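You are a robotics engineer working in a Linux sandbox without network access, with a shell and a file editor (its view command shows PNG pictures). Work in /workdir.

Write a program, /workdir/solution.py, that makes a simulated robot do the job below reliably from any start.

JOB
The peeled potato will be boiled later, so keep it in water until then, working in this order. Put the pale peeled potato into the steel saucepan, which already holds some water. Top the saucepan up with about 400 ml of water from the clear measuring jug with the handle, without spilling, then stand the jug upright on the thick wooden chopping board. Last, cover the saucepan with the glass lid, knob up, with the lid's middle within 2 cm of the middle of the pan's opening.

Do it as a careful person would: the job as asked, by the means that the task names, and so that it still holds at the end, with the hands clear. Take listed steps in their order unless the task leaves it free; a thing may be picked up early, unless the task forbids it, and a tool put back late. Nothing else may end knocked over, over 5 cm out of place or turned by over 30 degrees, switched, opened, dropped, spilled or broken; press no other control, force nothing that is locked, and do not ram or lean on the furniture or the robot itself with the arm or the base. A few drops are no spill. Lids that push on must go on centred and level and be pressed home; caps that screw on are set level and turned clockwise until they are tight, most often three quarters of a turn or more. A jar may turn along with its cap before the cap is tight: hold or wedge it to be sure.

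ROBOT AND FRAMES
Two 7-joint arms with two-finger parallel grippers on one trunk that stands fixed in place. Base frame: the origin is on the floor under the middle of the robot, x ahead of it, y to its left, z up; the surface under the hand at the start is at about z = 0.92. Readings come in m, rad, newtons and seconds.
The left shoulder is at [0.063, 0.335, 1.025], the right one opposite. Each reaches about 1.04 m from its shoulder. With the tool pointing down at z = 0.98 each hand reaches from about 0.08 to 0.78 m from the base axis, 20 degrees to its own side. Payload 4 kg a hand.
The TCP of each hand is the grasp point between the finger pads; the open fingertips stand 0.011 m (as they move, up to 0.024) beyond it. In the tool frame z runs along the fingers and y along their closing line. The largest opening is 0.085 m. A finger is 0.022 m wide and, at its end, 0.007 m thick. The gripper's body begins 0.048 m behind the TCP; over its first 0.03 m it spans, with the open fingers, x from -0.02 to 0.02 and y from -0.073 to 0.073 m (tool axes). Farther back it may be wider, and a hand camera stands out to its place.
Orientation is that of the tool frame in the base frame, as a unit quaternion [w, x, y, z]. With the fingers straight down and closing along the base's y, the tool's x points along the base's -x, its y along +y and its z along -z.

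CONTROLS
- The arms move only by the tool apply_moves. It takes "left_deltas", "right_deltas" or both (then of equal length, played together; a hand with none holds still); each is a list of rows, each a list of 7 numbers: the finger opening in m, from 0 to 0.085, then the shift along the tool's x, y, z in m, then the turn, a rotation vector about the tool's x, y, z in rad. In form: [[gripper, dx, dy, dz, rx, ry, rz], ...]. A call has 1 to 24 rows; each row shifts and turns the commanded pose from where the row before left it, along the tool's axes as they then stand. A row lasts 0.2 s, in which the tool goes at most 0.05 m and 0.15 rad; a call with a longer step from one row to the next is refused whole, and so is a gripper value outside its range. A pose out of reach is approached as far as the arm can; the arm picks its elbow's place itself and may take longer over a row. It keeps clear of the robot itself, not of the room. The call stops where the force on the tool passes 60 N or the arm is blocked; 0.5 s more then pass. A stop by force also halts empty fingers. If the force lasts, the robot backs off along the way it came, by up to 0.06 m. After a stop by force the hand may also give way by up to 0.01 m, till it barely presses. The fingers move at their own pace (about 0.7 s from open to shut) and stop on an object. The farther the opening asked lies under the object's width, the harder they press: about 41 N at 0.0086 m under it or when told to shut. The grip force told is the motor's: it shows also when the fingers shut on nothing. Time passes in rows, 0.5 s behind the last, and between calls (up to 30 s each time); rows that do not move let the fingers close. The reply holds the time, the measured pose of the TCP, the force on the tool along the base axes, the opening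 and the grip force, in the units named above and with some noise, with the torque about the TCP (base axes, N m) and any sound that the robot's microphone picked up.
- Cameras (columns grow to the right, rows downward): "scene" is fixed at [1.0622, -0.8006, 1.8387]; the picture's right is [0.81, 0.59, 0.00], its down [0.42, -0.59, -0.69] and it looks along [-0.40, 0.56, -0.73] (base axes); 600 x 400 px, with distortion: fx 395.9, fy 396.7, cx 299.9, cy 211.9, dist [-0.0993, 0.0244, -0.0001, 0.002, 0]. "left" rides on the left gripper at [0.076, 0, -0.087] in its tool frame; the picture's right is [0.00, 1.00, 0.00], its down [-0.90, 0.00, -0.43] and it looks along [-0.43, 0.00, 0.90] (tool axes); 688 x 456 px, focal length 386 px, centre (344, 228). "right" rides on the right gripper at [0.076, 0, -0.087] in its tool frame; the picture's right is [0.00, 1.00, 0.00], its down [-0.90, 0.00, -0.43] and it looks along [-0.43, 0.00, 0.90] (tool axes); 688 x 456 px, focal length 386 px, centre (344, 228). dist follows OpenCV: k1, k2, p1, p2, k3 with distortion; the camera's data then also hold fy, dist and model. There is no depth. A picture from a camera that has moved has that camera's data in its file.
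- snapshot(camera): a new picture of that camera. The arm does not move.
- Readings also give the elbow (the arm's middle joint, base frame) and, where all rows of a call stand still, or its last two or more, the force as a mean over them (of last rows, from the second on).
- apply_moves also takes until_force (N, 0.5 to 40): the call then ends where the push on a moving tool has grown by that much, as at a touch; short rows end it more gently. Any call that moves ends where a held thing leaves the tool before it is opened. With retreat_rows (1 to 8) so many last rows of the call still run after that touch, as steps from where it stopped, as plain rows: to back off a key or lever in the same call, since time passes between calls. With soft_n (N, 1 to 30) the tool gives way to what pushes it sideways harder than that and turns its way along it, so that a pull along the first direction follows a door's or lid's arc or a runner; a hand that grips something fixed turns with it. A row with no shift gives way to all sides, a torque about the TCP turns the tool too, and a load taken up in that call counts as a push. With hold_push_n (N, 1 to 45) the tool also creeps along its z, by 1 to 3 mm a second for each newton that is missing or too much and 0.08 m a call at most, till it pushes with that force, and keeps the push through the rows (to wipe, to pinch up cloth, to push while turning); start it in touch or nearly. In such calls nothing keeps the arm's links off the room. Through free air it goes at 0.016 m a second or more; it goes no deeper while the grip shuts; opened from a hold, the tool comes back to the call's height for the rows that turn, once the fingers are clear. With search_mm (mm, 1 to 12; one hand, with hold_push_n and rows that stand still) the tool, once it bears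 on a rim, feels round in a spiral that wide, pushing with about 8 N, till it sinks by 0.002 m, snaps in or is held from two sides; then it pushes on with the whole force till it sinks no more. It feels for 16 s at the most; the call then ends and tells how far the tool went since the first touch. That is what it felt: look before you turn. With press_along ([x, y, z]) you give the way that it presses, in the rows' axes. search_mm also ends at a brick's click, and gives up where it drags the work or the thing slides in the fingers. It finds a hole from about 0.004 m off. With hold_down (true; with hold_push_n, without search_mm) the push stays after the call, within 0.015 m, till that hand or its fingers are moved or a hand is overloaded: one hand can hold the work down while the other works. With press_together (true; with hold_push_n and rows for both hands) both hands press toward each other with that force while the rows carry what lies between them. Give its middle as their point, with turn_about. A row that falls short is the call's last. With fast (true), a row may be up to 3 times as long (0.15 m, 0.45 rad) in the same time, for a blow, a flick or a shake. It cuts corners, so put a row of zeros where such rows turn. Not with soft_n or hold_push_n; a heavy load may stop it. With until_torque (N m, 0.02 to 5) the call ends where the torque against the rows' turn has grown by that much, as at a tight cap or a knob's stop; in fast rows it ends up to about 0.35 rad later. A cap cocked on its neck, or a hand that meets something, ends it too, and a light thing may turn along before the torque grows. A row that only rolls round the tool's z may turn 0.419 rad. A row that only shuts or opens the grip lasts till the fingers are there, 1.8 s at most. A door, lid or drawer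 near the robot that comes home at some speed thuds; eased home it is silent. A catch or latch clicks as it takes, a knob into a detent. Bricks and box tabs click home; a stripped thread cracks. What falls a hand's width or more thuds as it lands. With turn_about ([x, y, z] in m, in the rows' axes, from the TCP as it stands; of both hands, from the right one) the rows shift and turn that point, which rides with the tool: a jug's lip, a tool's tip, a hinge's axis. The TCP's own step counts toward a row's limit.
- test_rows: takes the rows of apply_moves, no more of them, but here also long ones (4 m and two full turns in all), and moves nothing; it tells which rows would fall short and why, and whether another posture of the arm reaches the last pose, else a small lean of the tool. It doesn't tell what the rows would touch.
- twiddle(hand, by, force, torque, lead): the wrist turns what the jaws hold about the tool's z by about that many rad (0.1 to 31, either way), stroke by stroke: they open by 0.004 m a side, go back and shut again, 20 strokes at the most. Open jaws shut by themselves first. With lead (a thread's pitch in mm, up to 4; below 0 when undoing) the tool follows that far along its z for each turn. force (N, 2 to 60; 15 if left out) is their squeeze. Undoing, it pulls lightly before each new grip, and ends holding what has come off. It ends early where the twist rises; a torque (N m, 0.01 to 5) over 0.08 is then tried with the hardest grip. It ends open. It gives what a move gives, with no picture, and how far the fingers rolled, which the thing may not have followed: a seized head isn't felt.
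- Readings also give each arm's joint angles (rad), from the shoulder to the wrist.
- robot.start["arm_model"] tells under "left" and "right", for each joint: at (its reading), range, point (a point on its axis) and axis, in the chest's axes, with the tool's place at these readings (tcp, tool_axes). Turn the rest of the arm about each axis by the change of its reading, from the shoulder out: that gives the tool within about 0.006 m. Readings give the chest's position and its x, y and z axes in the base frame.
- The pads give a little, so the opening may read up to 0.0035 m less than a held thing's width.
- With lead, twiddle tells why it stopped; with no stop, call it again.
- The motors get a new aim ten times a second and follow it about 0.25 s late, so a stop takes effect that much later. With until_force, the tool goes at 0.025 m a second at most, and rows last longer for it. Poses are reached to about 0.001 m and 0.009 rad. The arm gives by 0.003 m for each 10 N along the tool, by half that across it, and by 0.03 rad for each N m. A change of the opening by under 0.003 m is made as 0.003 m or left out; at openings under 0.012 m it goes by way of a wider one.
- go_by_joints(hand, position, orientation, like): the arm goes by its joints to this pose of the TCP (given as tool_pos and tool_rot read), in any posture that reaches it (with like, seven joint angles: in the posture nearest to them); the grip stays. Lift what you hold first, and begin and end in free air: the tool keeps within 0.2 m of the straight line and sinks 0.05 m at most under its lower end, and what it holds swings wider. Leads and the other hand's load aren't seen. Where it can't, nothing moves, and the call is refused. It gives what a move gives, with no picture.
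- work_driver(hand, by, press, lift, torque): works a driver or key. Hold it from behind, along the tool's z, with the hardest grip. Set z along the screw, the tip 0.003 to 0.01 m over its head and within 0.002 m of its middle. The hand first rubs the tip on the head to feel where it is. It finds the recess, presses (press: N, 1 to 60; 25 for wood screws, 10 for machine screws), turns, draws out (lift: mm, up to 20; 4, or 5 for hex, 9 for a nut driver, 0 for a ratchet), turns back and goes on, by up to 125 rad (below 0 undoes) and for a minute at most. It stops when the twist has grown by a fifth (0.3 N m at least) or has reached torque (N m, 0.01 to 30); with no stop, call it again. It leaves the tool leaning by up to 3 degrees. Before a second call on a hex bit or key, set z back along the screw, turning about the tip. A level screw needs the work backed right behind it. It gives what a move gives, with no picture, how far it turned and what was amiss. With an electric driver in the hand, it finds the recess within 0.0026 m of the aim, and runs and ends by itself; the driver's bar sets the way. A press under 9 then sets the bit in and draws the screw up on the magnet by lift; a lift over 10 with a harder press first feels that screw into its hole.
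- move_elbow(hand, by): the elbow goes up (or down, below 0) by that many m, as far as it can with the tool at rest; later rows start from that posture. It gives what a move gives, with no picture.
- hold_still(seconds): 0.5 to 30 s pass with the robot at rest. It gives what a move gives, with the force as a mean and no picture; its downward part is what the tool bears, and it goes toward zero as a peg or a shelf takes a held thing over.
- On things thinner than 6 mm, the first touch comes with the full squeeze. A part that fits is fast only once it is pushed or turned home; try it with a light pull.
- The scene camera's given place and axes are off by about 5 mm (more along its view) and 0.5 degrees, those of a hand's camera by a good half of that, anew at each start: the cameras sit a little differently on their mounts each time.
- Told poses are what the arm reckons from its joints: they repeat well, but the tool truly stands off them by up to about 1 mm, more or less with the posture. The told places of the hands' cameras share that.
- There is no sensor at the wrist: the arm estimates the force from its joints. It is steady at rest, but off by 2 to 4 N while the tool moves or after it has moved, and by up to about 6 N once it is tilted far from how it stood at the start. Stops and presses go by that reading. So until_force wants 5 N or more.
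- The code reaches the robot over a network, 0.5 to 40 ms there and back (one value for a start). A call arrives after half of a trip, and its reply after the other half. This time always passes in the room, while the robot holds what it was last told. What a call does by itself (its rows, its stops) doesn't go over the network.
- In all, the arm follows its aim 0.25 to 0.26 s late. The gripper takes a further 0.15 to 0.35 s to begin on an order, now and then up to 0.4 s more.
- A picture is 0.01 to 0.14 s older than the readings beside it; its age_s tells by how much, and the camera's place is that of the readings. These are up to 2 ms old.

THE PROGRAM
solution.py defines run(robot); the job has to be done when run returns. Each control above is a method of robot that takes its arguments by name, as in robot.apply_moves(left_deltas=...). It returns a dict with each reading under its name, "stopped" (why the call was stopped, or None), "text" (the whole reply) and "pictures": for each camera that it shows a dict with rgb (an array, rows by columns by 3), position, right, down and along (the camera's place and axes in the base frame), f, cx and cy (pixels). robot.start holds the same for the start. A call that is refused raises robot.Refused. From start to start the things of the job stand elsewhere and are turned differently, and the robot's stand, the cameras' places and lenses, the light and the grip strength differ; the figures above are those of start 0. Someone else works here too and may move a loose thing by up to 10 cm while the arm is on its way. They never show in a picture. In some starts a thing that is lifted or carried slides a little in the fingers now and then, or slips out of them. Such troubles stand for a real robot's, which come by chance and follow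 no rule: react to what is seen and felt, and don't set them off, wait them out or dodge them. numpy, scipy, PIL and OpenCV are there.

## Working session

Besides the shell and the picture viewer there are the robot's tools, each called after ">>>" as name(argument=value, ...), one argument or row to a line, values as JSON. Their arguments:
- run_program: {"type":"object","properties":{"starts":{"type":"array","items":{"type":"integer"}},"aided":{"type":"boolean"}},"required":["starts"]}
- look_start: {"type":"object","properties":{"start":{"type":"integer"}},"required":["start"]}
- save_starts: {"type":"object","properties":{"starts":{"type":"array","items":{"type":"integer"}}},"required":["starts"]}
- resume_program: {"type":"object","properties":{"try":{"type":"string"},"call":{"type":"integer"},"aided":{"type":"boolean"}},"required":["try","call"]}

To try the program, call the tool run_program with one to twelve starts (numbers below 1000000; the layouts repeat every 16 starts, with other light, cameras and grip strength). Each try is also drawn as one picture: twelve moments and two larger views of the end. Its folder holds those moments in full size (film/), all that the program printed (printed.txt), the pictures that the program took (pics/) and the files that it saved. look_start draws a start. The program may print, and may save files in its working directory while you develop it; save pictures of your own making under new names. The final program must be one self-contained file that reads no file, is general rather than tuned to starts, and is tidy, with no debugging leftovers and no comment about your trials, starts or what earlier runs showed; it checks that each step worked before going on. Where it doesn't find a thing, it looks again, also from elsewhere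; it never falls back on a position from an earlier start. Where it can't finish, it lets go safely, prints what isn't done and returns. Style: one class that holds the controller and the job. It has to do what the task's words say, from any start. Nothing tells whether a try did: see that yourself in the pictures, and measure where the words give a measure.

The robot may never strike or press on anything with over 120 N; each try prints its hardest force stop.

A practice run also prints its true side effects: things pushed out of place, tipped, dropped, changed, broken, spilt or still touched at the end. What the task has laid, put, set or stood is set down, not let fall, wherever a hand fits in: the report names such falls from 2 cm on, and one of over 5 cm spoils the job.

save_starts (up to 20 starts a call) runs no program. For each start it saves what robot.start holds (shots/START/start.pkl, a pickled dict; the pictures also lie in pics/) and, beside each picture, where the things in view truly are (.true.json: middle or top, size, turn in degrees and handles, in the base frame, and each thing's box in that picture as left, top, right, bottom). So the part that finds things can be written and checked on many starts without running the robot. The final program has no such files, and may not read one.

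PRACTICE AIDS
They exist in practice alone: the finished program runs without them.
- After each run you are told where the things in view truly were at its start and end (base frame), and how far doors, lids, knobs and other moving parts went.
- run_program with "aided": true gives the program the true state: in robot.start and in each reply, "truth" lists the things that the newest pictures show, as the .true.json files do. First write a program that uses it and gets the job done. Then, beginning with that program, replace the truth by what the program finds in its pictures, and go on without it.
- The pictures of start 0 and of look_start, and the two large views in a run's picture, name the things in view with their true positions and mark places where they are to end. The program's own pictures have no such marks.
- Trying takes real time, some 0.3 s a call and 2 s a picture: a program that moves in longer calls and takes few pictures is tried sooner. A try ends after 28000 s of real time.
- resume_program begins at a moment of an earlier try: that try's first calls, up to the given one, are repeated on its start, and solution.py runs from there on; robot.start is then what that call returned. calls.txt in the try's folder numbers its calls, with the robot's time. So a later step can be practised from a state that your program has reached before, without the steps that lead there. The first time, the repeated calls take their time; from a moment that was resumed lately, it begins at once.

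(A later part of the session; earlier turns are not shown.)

```bash
cd /workdir/dev/src; cat c_arm.py e_dev.py x1.py; cat ../build.sh ../pk.py /tmp/v/tv.py
```

```text
# The arms

FINGERS_DOWN = frame(axes=np.diag([1.0, -1.0, -1.0]))


def shoulder(hand):
    return np.array([0.063, 0.335 * SIDE[hand], 1.025])


def bearing(hand, pose):
    return azimuth(origin(pose) - shoulder(hand))


def posture(hand, tools):
    """With the elbow up: how far within the arm's limits tool poses are, and the last joint's angle."""
    upper, fore = 0.4208, 0.3143
    wrist = origin(tools) - 0.3095 * tools[..., :3, 2] - shoulder(hand)
    way, reach = unit(wrist), norm(wrist, axis=-1)
    along = np.minimum((reach ** 2 + upper ** 2 - fore ** 2) / (2 * reach), upper)[..., None]
    elbow = along * way + np.sqrt(upper ** 2 - along ** 2) * unit(UP - way * way[..., 2:])
    forearm = np.einsum("...i,...ij->...j", unit(wrist - elbow), tools[..., :3, :3])
    bend, roll = np.arccos(forearm[..., 2]), azimuth(forearm)
    return np.min([8 * (0.728 - reach), 2.0 - bend, 0.5 * (2.95 - np.abs(roll))], 0), roll


def ease(hand, *tools):
    """How easily the arm reaches all of some tool poses, up to 0.25; below 0 it may not."""
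    room = np.min([posture(hand, poses)[0] for poses in tools], 0)
    return 0.25 * (1 - np.exp(-np.maximum(room, 0) / 0.12)) + 3 * np.minimum(room, 0)


def pointing(place, side, lean=0.0, toward=0.0):
    """A tool pose with the camera at an azimuth and the fingers leaning from straight down toward another."""
    return frame(place, turn(lean * np.cross(heading(toward), UP)) @ turn(side * UP)) @ FINGERS_DOWN


def viewing(place, along, top=0.0):
    """The tool pose whose camera looks along a direction from a place, the picture's top at an azimuth."""
    along = unit(along)
    right = unit(np.cross(along, heading(top)))
    return frame(place, np.column_stack([right, np.cross(along, right), along])) @ inv(CAMERA)


def backed(tool, distance):
    return tool @ frame([0, 0, -distance])


def paced(paths, speed, rate):
    """Split paths of equal length into calls: poses one row apart that start and end gently."""
    turns = [Rotation.from_matrix(path[:, :3, :3]) for path in paths]
    shifts = np.max([norm(np.diff(origin(path), axis=0), axis=1) for path in paths], 0)
    angles = np.max([(each[:-1].inv() * each[1:]).magnitude() for each in turns], 0)
    clock = np.append(0, np.cumsum(np.maximum(shifts / speed, angles / rate) + 1e-6))
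    calls = int(np.ceil(clock[-1] / 21))
    rows = np.arange(np.ceil(clock[-1] / calls) + 3) + 0.5
    ramp = np.cumsum(np.minimum(np.minimum(rows, rows[::-1]), 3))
    for call in range(calls):
        times = np.minimum((call + ramp / ramp[-1]) / calls * clock[-1], clock[-1])
        yield [frame(np.column_stack([np.interp(times, clock, x) for x in origin(path).T]),
                     Slerp(clock, each)(times).as_matrix()) for path, each in zip(paths, turns)]


def rows_through(start, poses, opening):
    steps = inv(np.concatenate([[start], poses[:-1]])) @ poses
    rotvecs = Rotation.from_matrix(steps[:, :3, :3]).as_rotvec()
    return np.column_stack([np.full(len(steps), opening), origin(steps), rotvecs]).tolist()


def grasps(hand, kind, pose):
    """Ways to take a thing, as tool poses in its own axes, and how much each is to be avoided."""
    outward = bearing(hand, pose) - yaw_of(pose)
    options = []
    if kind == "jug":
        # The wall is pinched beside the handle, on the side from which the camera sees the scale.
        for angle in rad(np.arange(-34, -63, -2)):
            place = 0.0573 * heading(angle) + 0.114 * UP
            options.append((pointing(place, angle - np.pi / 2, rad(4), angle + np.pi), 0.2 * abs(angle + rad(40))))
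    elif kind == "lid":
        for swing, lean in rad(grid([-60, -30, 0, 30, 60], [0, 12])):
            place = 0.06 * UP - 0.012 * lean * heading(outward + swing)
            options.append((pointing(place, outward + swing, lean, outward + swing), 0.05 * abs(swing) - 0.1 * lean))
    else:
        for side, lean in rad(grid([0, 180], np.arange(0, 46, 5))):
            z = pointing(UP, 0.0, lean, outward)[:3, 2]
            y = unit(np.cross(z, heading(side)))
            options.append((frame((0.025 + 0.03 * abs(y[2])) * UP, np.column_stack([np.cross(y, z), y, z])), lean))
    return map(np.array, zip(*options))




# ---- development hooks ----
import pickle, time
class Dev(PotatoJob):
    def __init__(s,robot):
        s.truth={}; s.n=0; s.f=open('log.txt','w'); s.t0=time.time()
        s.note_truth(robot.start)
        super().__init__(robot)
    def note_truth(s,d):
        for t in (d.get('truth') or []):
            if isinstance(t,dict): s.truth[t['name']]=t
    def log(s,*a):
        print(f"{s.readings['clock']:6.1f}",*a,file=s.f); s.f.flush()
    def fmt(s,P): return 'None' if P is None else f"{np.round(origin(P),4).tolist()} yaw {np.degrees(yaw_of(P)):.1f} tilt {np.degrees(tilt_of(P)):.1f}"
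    def tr(s,kind):
        name={'jug':'measuring jug','saucepan':'saucepan','lid':'saucepan lid','potato':'peeled potato','board':'chopping board'}.get(kind)
        t=s.truth.get(name)
        if not t: return ''
        c=np.array(t['centre'])-{'jug':0.0145,'saucepan':0.083}.get(kind,0)*heading(rad(t['yaw']))
        return f"| true {np.round(c[:2],4).tolist()} foot {t['foot_top_z'][0]} yaw {t['yaw']} tilt {t['tilt']}"
    def look(s,hand):
        pic=super().look(hand); s.note_truth(s.readings); s.n+=1
        pickle.dump({'pic':{k:v for k,v in pic.items() if k not in('rgb','clear')},'png':cv2.imencode('.png',pic['rgb'][:,:,::-1])[1],'tool':s.tool(hand),'width':s.width(hand),'truth':dict(s.truth),'known':dict(s.known),'grasp':s.grasp,'hand':hand},open(f'p{s.n:03d}.pkl','wb'))
        return pic
    def spot(s,kind,pics,reach=None):
        global max
        scores=[]
        import builtins
        def spy(*a,**k):
            r=builtins.max(*a,**k)
            if 'default' in k: scores.append((r[0],builtins.max([0]+[sc for sc,p in a[0] if apart(p,r[1])>0.015])))
            return r
        max=spy
        try: P=super().spot(kind,pics,reach)
        finally: del max
        s.log(f'p{s.n:03d} spot',kind,reach,'score %.2f/%.2f'%scores[-1],s.fmt(P),s.tr(kind)); return P
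    def check_grip(s):
        ok=super().check_grip()
        if s.load!='potato':
            d=s.grip@inv(s.grasp)
            s.log(f'p{s.n:03d} grip',s.load,ok,'score %.2f'%LAST[0],'slide',np.round(origin(d)*1000,1).tolist(),'rot',np.round(np.degrees(Rotation.from_matrix(d[:3,:3]).as_rotvec()),1).tolist(),s.fmt(s.tool(s.hand)@s.grip),s.tr(s.load),'w',s.width(s.hand))
        return ok
    def follow(s,paths,speed,rate,guard=None,strict=True):
        try: return super().follow(paths,speed,rate,guard,strict)
        finally:
            for h,p in paths.items():
                miss=inv(p[-1])@s.tool(h)
                s.log('   move',h,np.round(origin(s.tool(h)),3).tolist(),'miss %.4f %.3f'%(norm(origin(miss)),Rotation.from_matrix(miss[:3,:3]).magnitude()),'room %.2f/%.2f'%(posture(h,p[-1])[0],posture(h,p)[0].min()),'q',np.round(s.readings[h+'_joint angles'],2).tolist(),'w',s.width(h),(s.readings['stopped'] or '')[:90])
    def jug_is_done(s):
        r=super().jug_is_done(); s.log('WATER',s.water,s.water_left,'level',np.interp(s.water,*WATER_AT_LEVEL[::-1])); print('water %.0f'%s.water,'level %.4f'%np.interp(s.water,*WATER_AT_LEVEL[::-1])); return r
    def recover(s):
        import sys; s.log('RECOVER',repr(sys.exc_info()[1])); super().recover()
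    def achieve(s,name,*a):
        s.log('STEP',name,'real %.0f'%(time.time()-s.t0)); return super().achieve(name,*a)
LAST=[0]
def _spy(f):
    def g(*a):
        r=f(*a); LAST[0]=r[0]; return r
    return g
jug_in_hand=_spy(jug_in_hand); lid_in_hand=_spy(lid_in_hand)
def run(robot):
    Dev(robot).run()

def run(robot):
    J=PotatoJob.__new__(PotatoJob); J.robot=robot; J.readings=dict(robot.start); J.opening={'left':OPEN,'right':0.0}; J.hand='right'; J.load=None; J.doubt=0
    def rep(tag):
        J.readings.update(robot.snapshot(camera='right')); d=J.readings
        t=[t for t in d['truth'] if t['name']=='measuring jug'][0]
        print(tag,d['clock'],'drop %.1f'%(1000*(0.114-(d['right_tool_pos'][2]-t['centre'][2]+0.0725))),t['tilt'],'w',d['right_gripper_width'],d['right_grasp_force'],'z',d['right_tool_pos'][2])
    J.readings.update(robot.hold_still(seconds=0.5)); rep('start')
    for i in range(3):
        J.readings.update(robot.hold_still(seconds=4)); rep('still')
    T=J.tool('right')
    for i in range(4):
        J.move(raised(T,0.025*(i+1)),0.012); rep('up')
    T=J.tool('right')
    for i in range(4):
        J.move(frame([0.02*(i+1),0.06*(i+1),0])@T,0.025); rep('side')
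    for i in range(6):
        T=J.tool('right'); J.follow({'right':np.array([T@upright([0,0,0],a) for a in np.linspace(0,-0.6,10)])},0.025,0.1); rep('twist')
#!/bin/bash
# build.sh [extra files...] : final parts + optional dev hooks -> solution.py
cd /workdir/dev/src; cat a_head.py b_vision.py c_arm.py d_job.py "$@" > /workdir/solution.py; python -m py_compile /workdir/solution.py && wc -l /workdir/solution.py
import pickle,sys
exec(''.join(open('/workdir/dev/src/'+f).read() for f in('a_head.py','b_vision.py','c_arm.py')))
np.set_printoptions(suppress=True,linewidth=200,precision=3)
def P(run,n):
    d=pickle.load(open(f'/workdir/runs/{run}/p{n:03d}.pkl','rb')); p=d['pic']; p['rgb']=cv2.imdecode(d['png'],1)[:,:,::-1].copy(); p['clear']=finger_mask(p,d['width'])
    p.update({k:d[k] for k in d if k not in('pic','png')}); return p
def bgr(p): return p['rgb'][:,:,::-1].copy()
def dots(im,p,pts,col=(0,255,0)):
    for u,v in zip(*project(p,pts)):
        if abs(u)<3000 and abs(v)<3000: cv2.circle(im,(int(u*16),int(v*16)),10,col,-1,cv2.LINE_AA,4)
def mont(ims,cols,scale=1,out='/tmp/v/m.png'):
    ims=ims+[ims[0]*0]*(-len(ims)%cols); m=np.vstack([np.hstack(ims[i:i+cols]) for i in range(0,len(ims),cols)])
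    cv2.imwrite(out,cv2.resize(m,None,fx=scale,fy=scale,interpolation=cv2.INTER_AREA if scale<1 else cv2.INTER_CUBIC))
if __name__=='__main__':
    ims=[]
    for a in sys.argv[4:]:
        im=bgr(P(sys.argv[1],int(a))); cv2.putText(im,a,(5,25),0,0.8,(0,255,255),2); ims.append(im)
    mont(ims,int(sys.argv[2]),float(sys.argv[3]))
import sys,pickle,time,functools
exec(open('/workdir/dev/src/a_head.py').read()+open('/workdir/dev/src/b_vision.py').read())
np.set_printoptions(suppress=True,linewidth=200,precision=4)
RUNS=[f'006_start{k}' for k in (0,1,2,3,4,7,8,11)]
def tp(st,h):
    q=st[h+'_tool_rot']; return frame(st[h+'_tool_pos'],Rotation.from_quat(np.roll(q,-1)).as_matrix())
@functools.lru_cache(None)
def mount(run,h):
    p=view(run,'far_'+h[0],False); return frame(mount_error(p,p['tool']))@CAMERA
def view(run,name,cal=True):
    d=pickle.load(open(f'/workdir/runs/{run}/{name}.pkl','rb')); p=dict(d['pic']); st=d['st']
    h=min(SIDE,key=lambda h:norm(np.array(st[h+'_tool_pos'])-p['position']))
    p['tool']=tp(st,h); p['pose']=p['tool']@(mount(run,h) if cal else CAMERA); p['clear']=finger_mask(p,st[h+'_gripper_width']); p['truth']=d['truth']
    return p
def truth(p,kind):
    T=p['truth']
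    if kind=='jug': t=T['measuring jug']; y=rad(t['yaw']); c=np.array(t['centre'])-0.0145*heading(y)
    if kind=='saucepan': t=T['saucepan']; y=rad(t['yaw']); c=np.array(t['centre'])-0.083*heading(y)
    if kind=='lid': t=T['saucepan lid']; y=0.; c=np.array(t['centre'])
    if kind=='potato': t=T['peeled potato']; y=rad(t['yaw']); c=np.array(t['centre']); c[2]-=0.022; return upright(c,y)
    if kind in('board','bowl'): t=T['chopping board']; y=0.; c=np.array(t['centre'])+([0.001,0.01,0] if kind=='bowl' else 0)
    c[2]=t['foot_top_z'][0]; return upright(c,y)
def err(P,T): return f"{(origin(P)-origin(T))[:2]*1000} {np.degrees(wrap(yaw_of(P)-yaw_of(T))):.0f}"
def near(T,r,z=None,step=0.004):
    s=np.arange(-r,r+1e-6,step); return grid(s+T[0,3]+.0013,s+T[1,3]-.0009,T[2,3] if z is None else z)
```

```bash
cd /workdir/dev/src; cat d_job.py
```

```text
class PotatoJob:
    """Controller and job. A step that goes wrong raises RuntimeError and is begun again."""

    def __init__(self, robot):
        self.robot = robot
        self.troubles = (RuntimeError, robot.Refused)
        self.readings = dict(robot.start)
        self.opening = dict.fromkeys(SIDE, OPEN)
        self.mount = {}
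        for hand in SIDE:
            pic = {**robot.start["pictures"][hand], "pose": self.tool(hand) @ CAMERA}
            self.mount[hand] = frame(mount_error(pic, self.tool(hand))) @ CAMERA
        self.known = {}             # pose of each thing where it was last seen or set down
        self.home = {}              # pose from which each thing was taken
        self.hand = None            # the hand that takes things in this step
        self.load = None            # what it holds
        self.grasp = None           # the load's pose in the tool's axes as it was taken
        self.grip = None            # the same as last seen
        self.water = None           # what the jug holds
        self.water_left = None      # what it is to hold after pouring
        self.doubt = 0.0            # grows when the arm fails to reach what was planned
        self.random = np.random.default_rng(0)

    # The job

    def run(self):
        steps = [("find the things", lambda: len(self.known.keys() - {"bowl"}) == 5, self.find_all),
                 ("put the potato into the saucepan", self.potato_is_in, self.put_potato),
                 ("pour the water and stand the jug on the board", self.jug_is_done, self.use_jug),
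                 ("cover the saucepan", self.lid_is_on, self.put_lid)]
        for index, (name, is_done, act) in enumerate(steps):
            if not self.achieve(name, is_done, act):
                print("Not done:", "; ".join(step[0] for step in steps[index:]))
                break
        else:
            print("Done.")
        self.recover()

    def achieve(self, name, is_done, act):
        """Act until a look shows that the step is done."""
        for attempts_left in range(ATTEMPTS, -1, -1):
            try:
                if is_done():
                    return True
                if attempts_left:
                    act()
            except self.troubles as trouble:
                print(f"Trouble ({name}): {trouble}")
                self.recover()
        return False

    def find_all(self):
        self.survey("board", "bowl", "saucepan", "jug", "lid", "potato")

    def potato_is_in(self):
        self.locate("saucepan")
        self.locate("potato")
        return apart(self.known["potato"], self.known["saucepan"]) < 0.06

    def put_potato(self):
        self.take("potato")
        middle = placed(self.grip, POTATO[None] * UP)[0]
        place = origin(self.known["saucepan"]) + (PAN_FLOOR + POTATO[2]) * UP
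        swings = rad(np.arange(-180, 180, 15))
        tools = upright(place, yaw_of(self.tool(self.hand) @ FINGERS_DOWN) + swings) @ FINGERS_DOWN @ frame(-middle)
        rest = self.choose(tools, ease(self.hand, tools, raised(tools, 0.13)) - 0.03 * np.abs(swings))
        self.carry(rest, 0.1)
        self.confirm(OTHER[self.hand], "saucepan", 0.012)
        self.lower(rest)
        self.confirm(OTHER[self.hand], "saucepan", 0.012)
        self.release()

    def jug_is_done(self):
        self.water = water_in(self.locate("jug"), self.known["jug"])
        if self.water_left is None:
            self.water_left = max(self.water - AMOUNT, 0)
        return self.poured() and self.board_margin(origin(self.known["jug"])) > 0.05

    def poured(self):
        return self.water < self.water_left + 0.15 * AMOUNT

    def use_jug(self):
        self.survey("board", "bowl")
        if not self.poured():
            self.locate("saucepan")
            self.locate("jug")
        self.take("jug")
        if not self.poured():
            self.pour()
        self.stand_jug()

    def pour(self):
        """Tilt the jug about its lip over the pan until it keeps only what is to be left."""
        first, last = np.interp([self.water, self.water_left], *TILT_FOR_WATER)
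        ways = rad(grid(np.arange(40, 161, 10), [0, 15, 30, 45]))
        jugs = np.array([self.pouring(way, np.linspace(0, last + rad(6), 9)) for way in ways])
        way = self.choose(ways, ease("right", *(jugs @ inv(self.grip)).swapaxes(0, 1))
                          - 2 * origin(jugs)[:, 4:, 2].mean(1) - 0.02 * ways[:, 1])

        def tilt_to(tilt, rate):
            now = self.tool("right")
            tools = self.pouring(way, np.linspace(tilt_of(now @ self.grip), tilt, 20)) @ inv(self.grip)
            self.follow({"right": np.concatenate([[now], tools[1:]])}, 0.015, rate)

        self.carry(self.pouring(way, np.zeros(1))[0] @ inv(self.grip), 0.1)
        self.confirm("left", "saucepan", 0.012)
        if not self.check_grip() or (origin(self.grip) - origin(self.grasp))[2] > 0.028:
            raise RuntimeError("the jug is not held well enough to pour")
        try:
            tilt_to(first - rad(10), rad(3))
            self.confirm("left", "saucepan", 0.012)
            for tilt in np.linspace(first, last, 4):
                self.check_grip()
                tilt_to(tilt, rad(1))
            self.check_grip()
            tilt_to(last, rad(1))
            self.robot.hold_still(seconds=2.5)
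        finally:
            if self.load:
                tilt_to(0.0, rad(3))
        self.check_grip()

    def pouring(self, way, tilts):
        """Poses of the jug at tilts; way is the spout's first azimuth and its swing before water flows."""
        share = np.minimum(tilts / rad(40), 1)
        spouts = way[0] + way[1] * share
        lips = origin(self.known["saucepan"]) + 0.13 * UP - (0.07 - 0.028 * share)[:, None] * heading(spouts)
        jugs = upright(lips, spouts + np.pi) @ frame(axes=turn(np.outer(tilts, [0, -1, 0]))) @ frame(-JUG_LIP)
        return raised(jugs, np.maximum(self.shortfall(placed(jugs, HULL["jug"]), 0.008, "jug") + 0.02, 0))

    def stand_jug(self):
        spots = grid(np.linspace(-0.14, 0.14, 15), np.linspace(-0.14, 0.14, 15), rad(np.arange(0, 360, 20)))
        jugs = self.known["board"] @ upright(spots * [1, 1, 0] + BOARD * UP, spots[:, 2])
        tools = jugs @ inv(self.grip)
        crowding = (np.maximum(self.shortfall(placed(jugs, HULL["jug"]), 0.03, "jug", "board"), 0)
                    + np.maximum(0.24 - apart(jugs, self.known["saucepan"]), 0))
        travel = apart(tools, self.tool("right"))
        jug = self.choose(jugs, ease("right", tools, raised(tools, 0.04)) - 5 * crowding - 0.1 * travel)
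        self.station({"left": self.stand_by("left", "board")})
        self.confirm("left", "board", 0.025)
        self.carry(jug @ inv(self.grip), 0.02)
        self.confirm("left", "board", 0.025)
        self.check_grip()
        self.carry(jug @ inv(self.grip), 0.02)
        self.lower(jug @ inv(self.grip))
        self.release()

    def lid_is_on(self):
        pic = self.locate("lid")
        lid = self.known["lid"]
        if apart(lid, self.known["saucepan"]) > 0.012:
            return False
        # A rim that shows beside the lid's own belongs to a pan that has been moved.
        rims = round_things(pic, "saucepan", self.places("saucepan", 0.12))
        return all(apart(rim, lid) < 0.012 for score, rim in rims if score > SEEN["saucepan"])

    def put_lid(self):
        self.locate("saucepan")
        self.locate("lid")
        self.take("lid")
        pan = self.known["saucepan"]
        swing = bearing(self.hand, pan) - bearing(self.hand, self.known["lid"])
        lid = upright(origin(pan) + PAN_SEAT * UP, yaw_of(self.known["lid"]) + swing)
        self.carry(lid @ inv(self.grip), 0.1)
        self.confirm(OTHER[self.hand], "saucepan", 0.012)
        self.check_grip()
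        self.carry(lid @ inv(self.grip), 0.02)
        self.lower(lid @ inv(self.grip))
        self.release()

    def recover(self):
        """Put back what is held, or else set it down where it is, and take the hands clear."""
        def put_back():
            self.carry(self.home[self.load] @ inv(self.grip), 0.03)
            self.lower(self.home[self.load] @ inv(self.grip))
            self.release()

        def let_go():
            self.move(raised(self.tool(self.hand), -0.2), 0.004, guard=7)
            self.release()

        for action in (put_back, put_back, let_go):
            with suppress(*self.troubles):
                if self.load:
                    action()
        with suppress(*self.troubles):
            if self.hand and not self.load:
                self.withdraw()
                self.station({hand: self.vantage(hand, *VANTAGES[1]) for hand in SIDE})

    # Handling things

    def take(self, kind):
        """Grasp a located thing, watching it on the way down, and lift it."""
        hand = self.hand = self.hand_for(kind)
        options, costs = grasps(hand, kind, self.known[kind])
        tools = self.known[kind] @ options
        crowding = np.maximum(self.shortfall(placed(tools, HAND_HULL), 0.008, kind) + 0.004, 0)
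        reach = ease(hand, tools, backed(tools, HOVERS[kind][0]), raised(tools, 0.11))
        grasp = self.choose(options, reach - costs - 20 * crowding)
        for height in HOVERS[kind]:
            self.move(backed(self.known[kind] @ grasp, height))
            self.known[kind] = self.confirm(hand, kind, 0.012)
        self.set_opening(OPENINGS[kind][0])
        if self.move(self.known[kind] @ grasp, 0.005, guard=9):
            raise RuntimeError(f"the hand met something on its way to the {kind}")
        if kind != "jug":
            self.confirm(hand, kind, 0.02 if kind == "potato" else 0.008)
        else:
            score, grip = jug_in_hand(self.look(hand), self.tool(hand), inv(grasp))
            if score < 0.25 or norm(origin(grip @ grasp)) > 0.012:
                raise RuntimeError("the jug's wall is not between the fingers")
        self.set_opening(0.0)
        if not WIDTHS[kind][0] < self.width(hand) < WIDTHS[kind][1]:
            self.set_opening(OPENINGS[kind][0])
            raise RuntimeError(f"the fingers did not close on the {kind}")
        self.load, self.grasp = kind, inv(self.tool(hand)) @ self.known[kind]
        self.grip = self.grasp
        if kind not in self.home or apart(self.known[kind], self.known["saucepan"]) > 0.15:
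            self.home[kind] = self.known[kind]
        self.carry(self.tool(hand), 0.02, 0.01)
        self.check_grip()

    def check_grip(self):
        """See how the jug or the lid now sits in the fingers; tell whether that could be seen."""
        finder = {"jug": jug_in_hand, "lid": lid_in_hand}.get(self.load)
        if not finder:
            return False
        score, grip = finder(self.look(self.hand), self.tool(self.hand), self.grasp)
        if score > 0.28:
            self.grip = grip
        return score > 0.28

    def carry(self, goal, slack, speed=0.025):
        """Bring the load over a goal pose of the tool, passing over whatever is within slack of its way."""
        path = self.route(self.hand, goal, origin(self.grip))
        lifts = self.shortfall(placed(path @ self.grip, HULL[self.load]), slack, self.load) + 0.025
        heights = origin(path)[:, 2] + np.maximum(lifts, 0)
        heights = np.minimum(np.maximum.accumulate(heights), np.maximum.accumulate(heights[::-1])[::-1])
        lifted = raised(path, heights - origin(path)[:, 2])
        self.follow({self.hand: np.concatenate([path[:1], lifted])}, speed, 0.1)

    def lower(self, rest):
        """Lower the load until it bears on what is under it, as it should at a pose of the tool."""
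        touched = self.move(raised(rest, -0.02), 0.003, guard=7)
        if not touched or (origin(self.tool(self.hand)) - origin(rest))[2] > 0.035:
            raise RuntimeError(f"the {self.load} did not come to rest where it should")

    def release(self):
        pose = self.tool(self.hand) @ self.grip
        place = origin(pose) * [1, 1, 0]
        kind, self.load = self.load, None
        self.known[kind] = upright(place + self.floor(kind, place) * UP, yaw_of(pose))
        self.set_opening(OPENINGS[kind][1])
        self.withdraw()

    def withdraw(self):
        """Draw the empty hand back until it is above all things, then open it."""
        tool = self.tool(self.hand)
        distance = min(TABLE + 0.23 - origin(tool)[2], 0.2)
        if distance > 0.005:
            self.follow({self.hand: np.array([tool, backed(tool, distance)])}, 0.02, 0.1, strict=False)
        self.set_opening(OPEN)

    def choose(self, options, merits):
        """The best option; once plans have proved out of reach, chance has a say."""
        return options[np.argmax(merits + self.doubt * self.random.standard_normal(len(merits)))]

    # What is where

    def board_margin(self, places):
        """How far within the board's edge places are."""
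        board = self.known["board"]
        return (BOARD[:2] - np.abs((places - origin(board)) @ board[:3, :2])).min(-1)

    def floor(self, kind, places):
        """Height of what a thing would rest on at places."""
        floor = np.full(places.shape[:-1], TABLE)
        if kind in HOVERS and "board" in self.known:
            floor = np.where(self.board_margin(places) > 0, TABLE + BOARD[2], floor)
        if kind in ("potato", "lid") and "saucepan" in self.known:
            on_pan = apart(frame(places), self.known["saucepan"]) < 0.075
            floor = np.where(on_pan, TABLE + (PAN_FLOOR if kind == "potato" else PAN_SEAT), floor)
        return floor

    def places(self, kind, reach):
        """Where a thing could stand: within reach of its known place or, with no reach, anywhere."""
        low, high = (origin(self.known[kind]) + way * reach for way in (-1, 1)) if reach else ([0.15, -0.8], [1.05, 0.8])
        step = 0.02 if kind == "board" else 0.004
        places = grid(np.arange(low[0], high[0], step), np.arange(low[1], high[1], step), 0.0)
        places[:, 2] = self.floor(kind, places)
        if kind in ("bowl", "saucepan") and "board" in self.known:
            places = places[(self.board_margin(places) > 0) == (kind == "bowl")]
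        return places

    def shortfall(self, points, slack, *ignored):
        """How far each set of points has to rise to be above the table and all things within slack."""
        tops = np.full(points.shape[:-1], TABLE)
        for kind in self.known.keys() - set(ignored):
            pose = self.known[kind]
            local = (points - origin(pose)) @ pose[:3, :2]
            for x, length, width, radius, height in BULK[kind]:
                gap = norm(np.maximum(np.abs(local - [x, 0]) - [length, width], 0), axis=-1) - radius
                tops = np.maximum(tops, origin(pose)[2] + height - 3 * np.maximum(gap - slack, 0))
        return (tops - points[..., 2]).max(-1)

    # Looking

    def look(self, hand):
        reply = self.robot.snapshot(camera=hand)
        self.readings.update(reply)
        pic = dict(reply["pictures"][hand])
        return {**pic, "pose": self.tool(hand) @ self.mount[hand], "clear": finger_mask(pic, self.width(hand))}

    def spot(self, kind, pics, reach=None):
        """A thing's pose in pictures, within reach of its known place or anywhere; None if it isn't seen."""
        places, before = self.places(kind, reach), self.known.get(kind)
        if kind == "board":
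            found = boards(pics, places)
        elif kind == "potato":
            found = [(score, pose) for pic in pics for floor in np.unique(places[:, 2])
                     for score, pose in potatoes(pic, floor) if self.floor(kind, origin(pose)) == floor]
        else:
            found = [item for pic in pics for item in round_things(pic, kind, places)]
            if reach:
                score, pose = refine(pics[0], kind, before)
                found.append((score + 0.1, pose))
        score, pose = max(found, key=lambda item: item[0], default=(0, None))
        if score < SEEN[kind]:
            return None
        if kind == "saucepan":
            return with_handle(min(pics, key=lambda pic: apart(pic["pose"], pose)), pose)
        if kind in ("potato", "lid") and before is not None:
            swing = wrap(2 * (yaw_of(pose) - yaw_of(before))) / 2 if kind == "potato" else 0.0
            return upright(origin(pose), yaw_of(before) + swing)
        return pose

    def survey(self, *kinds):
        """Search the table for things from one vantage after another. The bowl need not be there."""
        pics = []
        for vantage in VANTAGES:
            self.station({hand: self.vantage(hand, *vantage) for hand in SIDE})
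            pics += [self.look(hand) for hand in SIDE]
            if len(pics) < 4 and kinds != ("board", "bowl"):
                continue
            missing = []
            for kind in kinds:
                pose = self.spot(kind, pics)
                if pose is None:
                    missing.append(kind)
                else:
                    self.known[kind] = pose
            if not set(missing) - {"bowl"}:
                return
        raise RuntimeError("not seen: " + ", ".join(missing))

    def locate(self, kind):
        """Find a thing exactly, from above, with the other hand standing by; give the picture."""
        for _ in range(4):
            hand, expected = self.hand_for(kind), self.known[kind]
            self.station({hand: self.view_from_above(hand, kind), OTHER[hand]: self.stand_by(OTHER[hand], "saucepan")})
            pic = self.look(hand)
            pose = self.spot(kind, [pic], 0.14)
            if pose is None:
                self.survey(kind)
                continue
            self.known[kind] = pose
            if apart(pose, expected) < 0.04 and hand == self.hand_for(kind):
                return pic
        raise RuntimeError(f"the {kind} can't be made out from above")

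    def confirm(self, hand, kind, tolerance):
        """Check that a thing still stands at its known place; give its pose as seen."""
        pose, known = self.spot(kind, [self.look(hand)], 0.12), self.known[kind]
        turned = kind in ("potato", "jug") and pose is not None and abs(yaw_of(inv(known) @ pose)) > 0.2
        if pose is None or apart(pose, known) > tolerance or turned:
            raise RuntimeError(f"the {kind} is not seen where it was")
        return pose

    def hand_for(self, kind):
        return "left" if kind != "jug" and origin(self.known[kind])[1] > 0 else "right"

    def view_from_above(self, hand, kind):
        target, outward = origin(self.known[kind]), bearing(hand, self.known[kind])
        distance = 0.34 if kind in ("potato", "lid") else 0.42
        leans = rad(np.arange(0, 46, 5))
        rays = np.outer(np.sin(leans), heading(outward)) - np.outer(np.cos(leans), UP)
        tools = np.array([viewing(target - distance * ray, ray, outward) for ray in rays])
        return self.choose(tools, ease(hand, tools) - 0.3 * leans)

    def stand_by(self, hand, kind):
        """A tool pose out of the other arm's way from which the camera sees a thing."""
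        target = origin(self.known[kind])
        place = np.array([np.clip(target[0] - 0.05, 0.38, 0.54), target[1] + 0.46 * SIDE[hand], TABLE + 0.43])
        return viewing(place, unit(target + 0.08 * UP - place) - 0.4 * UP, rad(25) * SIDE[hand])

    def vantage(self, hand, x, y, lean):
        return viewing([x, y * SIDE[hand], TABLE + 0.5], np.array([np.tan(rad(lean)), 0, -1]))

    # Moving

    def tool(self, hand):
        turned = Rotation.from_quat(np.roll(self.readings[hand + "_tool_rot"], -1))
        return frame(self.readings[hand + "_tool_pos"], turned.as_matrix())

    def width(self, hand):
        return self.readings[hand + "_gripper_width"]

    def route(self, hand, goal, pivot=np.zeros(3)):
        """Tool poses to a goal: the pivot goes straight, and the wrist winds the way it has room for."""
        start = self.tool(hand)
        swing = wrap(yaw_of(goal @ FINGERS_DOWN) - yaw_of(start @ FINGERS_DOWN))
        if abs(swing) > 0.3:
            roll = -SIDE[hand] * self.readings[hand + "_joint angles"][6]
            expected = posture(hand, goal)[1] - roll + bearing(hand, goal) - bearing(hand, start)
            swing = expected + wrap(swing - expected)
        rest = Rotation.from_matrix(start[:3, :3].T @ turn(-swing * UP) @ goal[:3, :3]).as_rotvec()
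        share = np.linspace(0, 1, 60)[:, None]
        axes = turn(share * swing * UP) @ start[:3, :3] @ turn(share * rest)
        first, last = (placed(pose, pivot[None]) for pose in (start, goal))
        return frame(first + share * (last - first), axes) @ frame(-pivot)

    def move(self, goal, speed=0.045, guard=None):
        """Take the working hand to a tool pose; with a guard, stop at that force and tell whether it was met."""
        return self.follow({self.hand: self.route(self.hand, goal)}, speed, 0.14, guard)

    def station(self, goals):
        """Take hands to poses in free air, or as near to them as they get."""
        self.follow({hand: self.route(hand, goal) for hand, goal in goals.items()}, 0.045, 0.14, strict=False)

    def follow(self, paths, speed, rate, guard=None, strict=True):
        """Play paths at up to speed (m) and rate (rad) a row; tell whether the guard's force was met."""
        options = {"until_force": guard} if guard else {}
        for call in paced(list(paths.values()), speed, rate):
            rows = {hand + "_deltas": rows_through(self.tool(hand), poses, self.opening[hand])
                    for hand, poses in zip(paths, call)}
            self.readings.update(self.robot.apply_moves(**rows, **options))
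            stopped = self.readings["stopped"]
            if self.load and stopped:
                self.set_opening(0.0)
            if self.load and self.width(self.hand) < WIDTHS[self.load][0]:
                kind, self.load = self.load, None
                place = origin(self.tool(self.hand) @ self.grip) * [1, 1, 0]
                self.known[kind] = frame(place + self.floor(kind, place) * UP, self.known[kind][:3, :3])
                raise RuntimeError(f"the {kind} slipped out of the fingers")
            if stopped and guard:
                return True
            if stopped:
                raise RuntimeError(stopped)
            for hand, poses in zip(paths, call):
                miss = inv(poses[-1]) @ self.tool(hand)
                if strict and (norm(origin(miss)) > 0.01 or Rotation.from_matrix(miss[:3, :3]).magnitude() > 0.08):
                    self.doubt += 0.04
                    raise RuntimeError(f"the {hand} arm did not reach its pose")
        return False

    def set_opening(self, opening):
        self.opening[self.hand] = opening
        self.readings.update(self.robot.apply_moves(**{self.hand + "_deltas": [[opening, 0, 0, 0, 0, 0, 0]]}))


def run(robot):
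    PotatoJob(robot).run()
```

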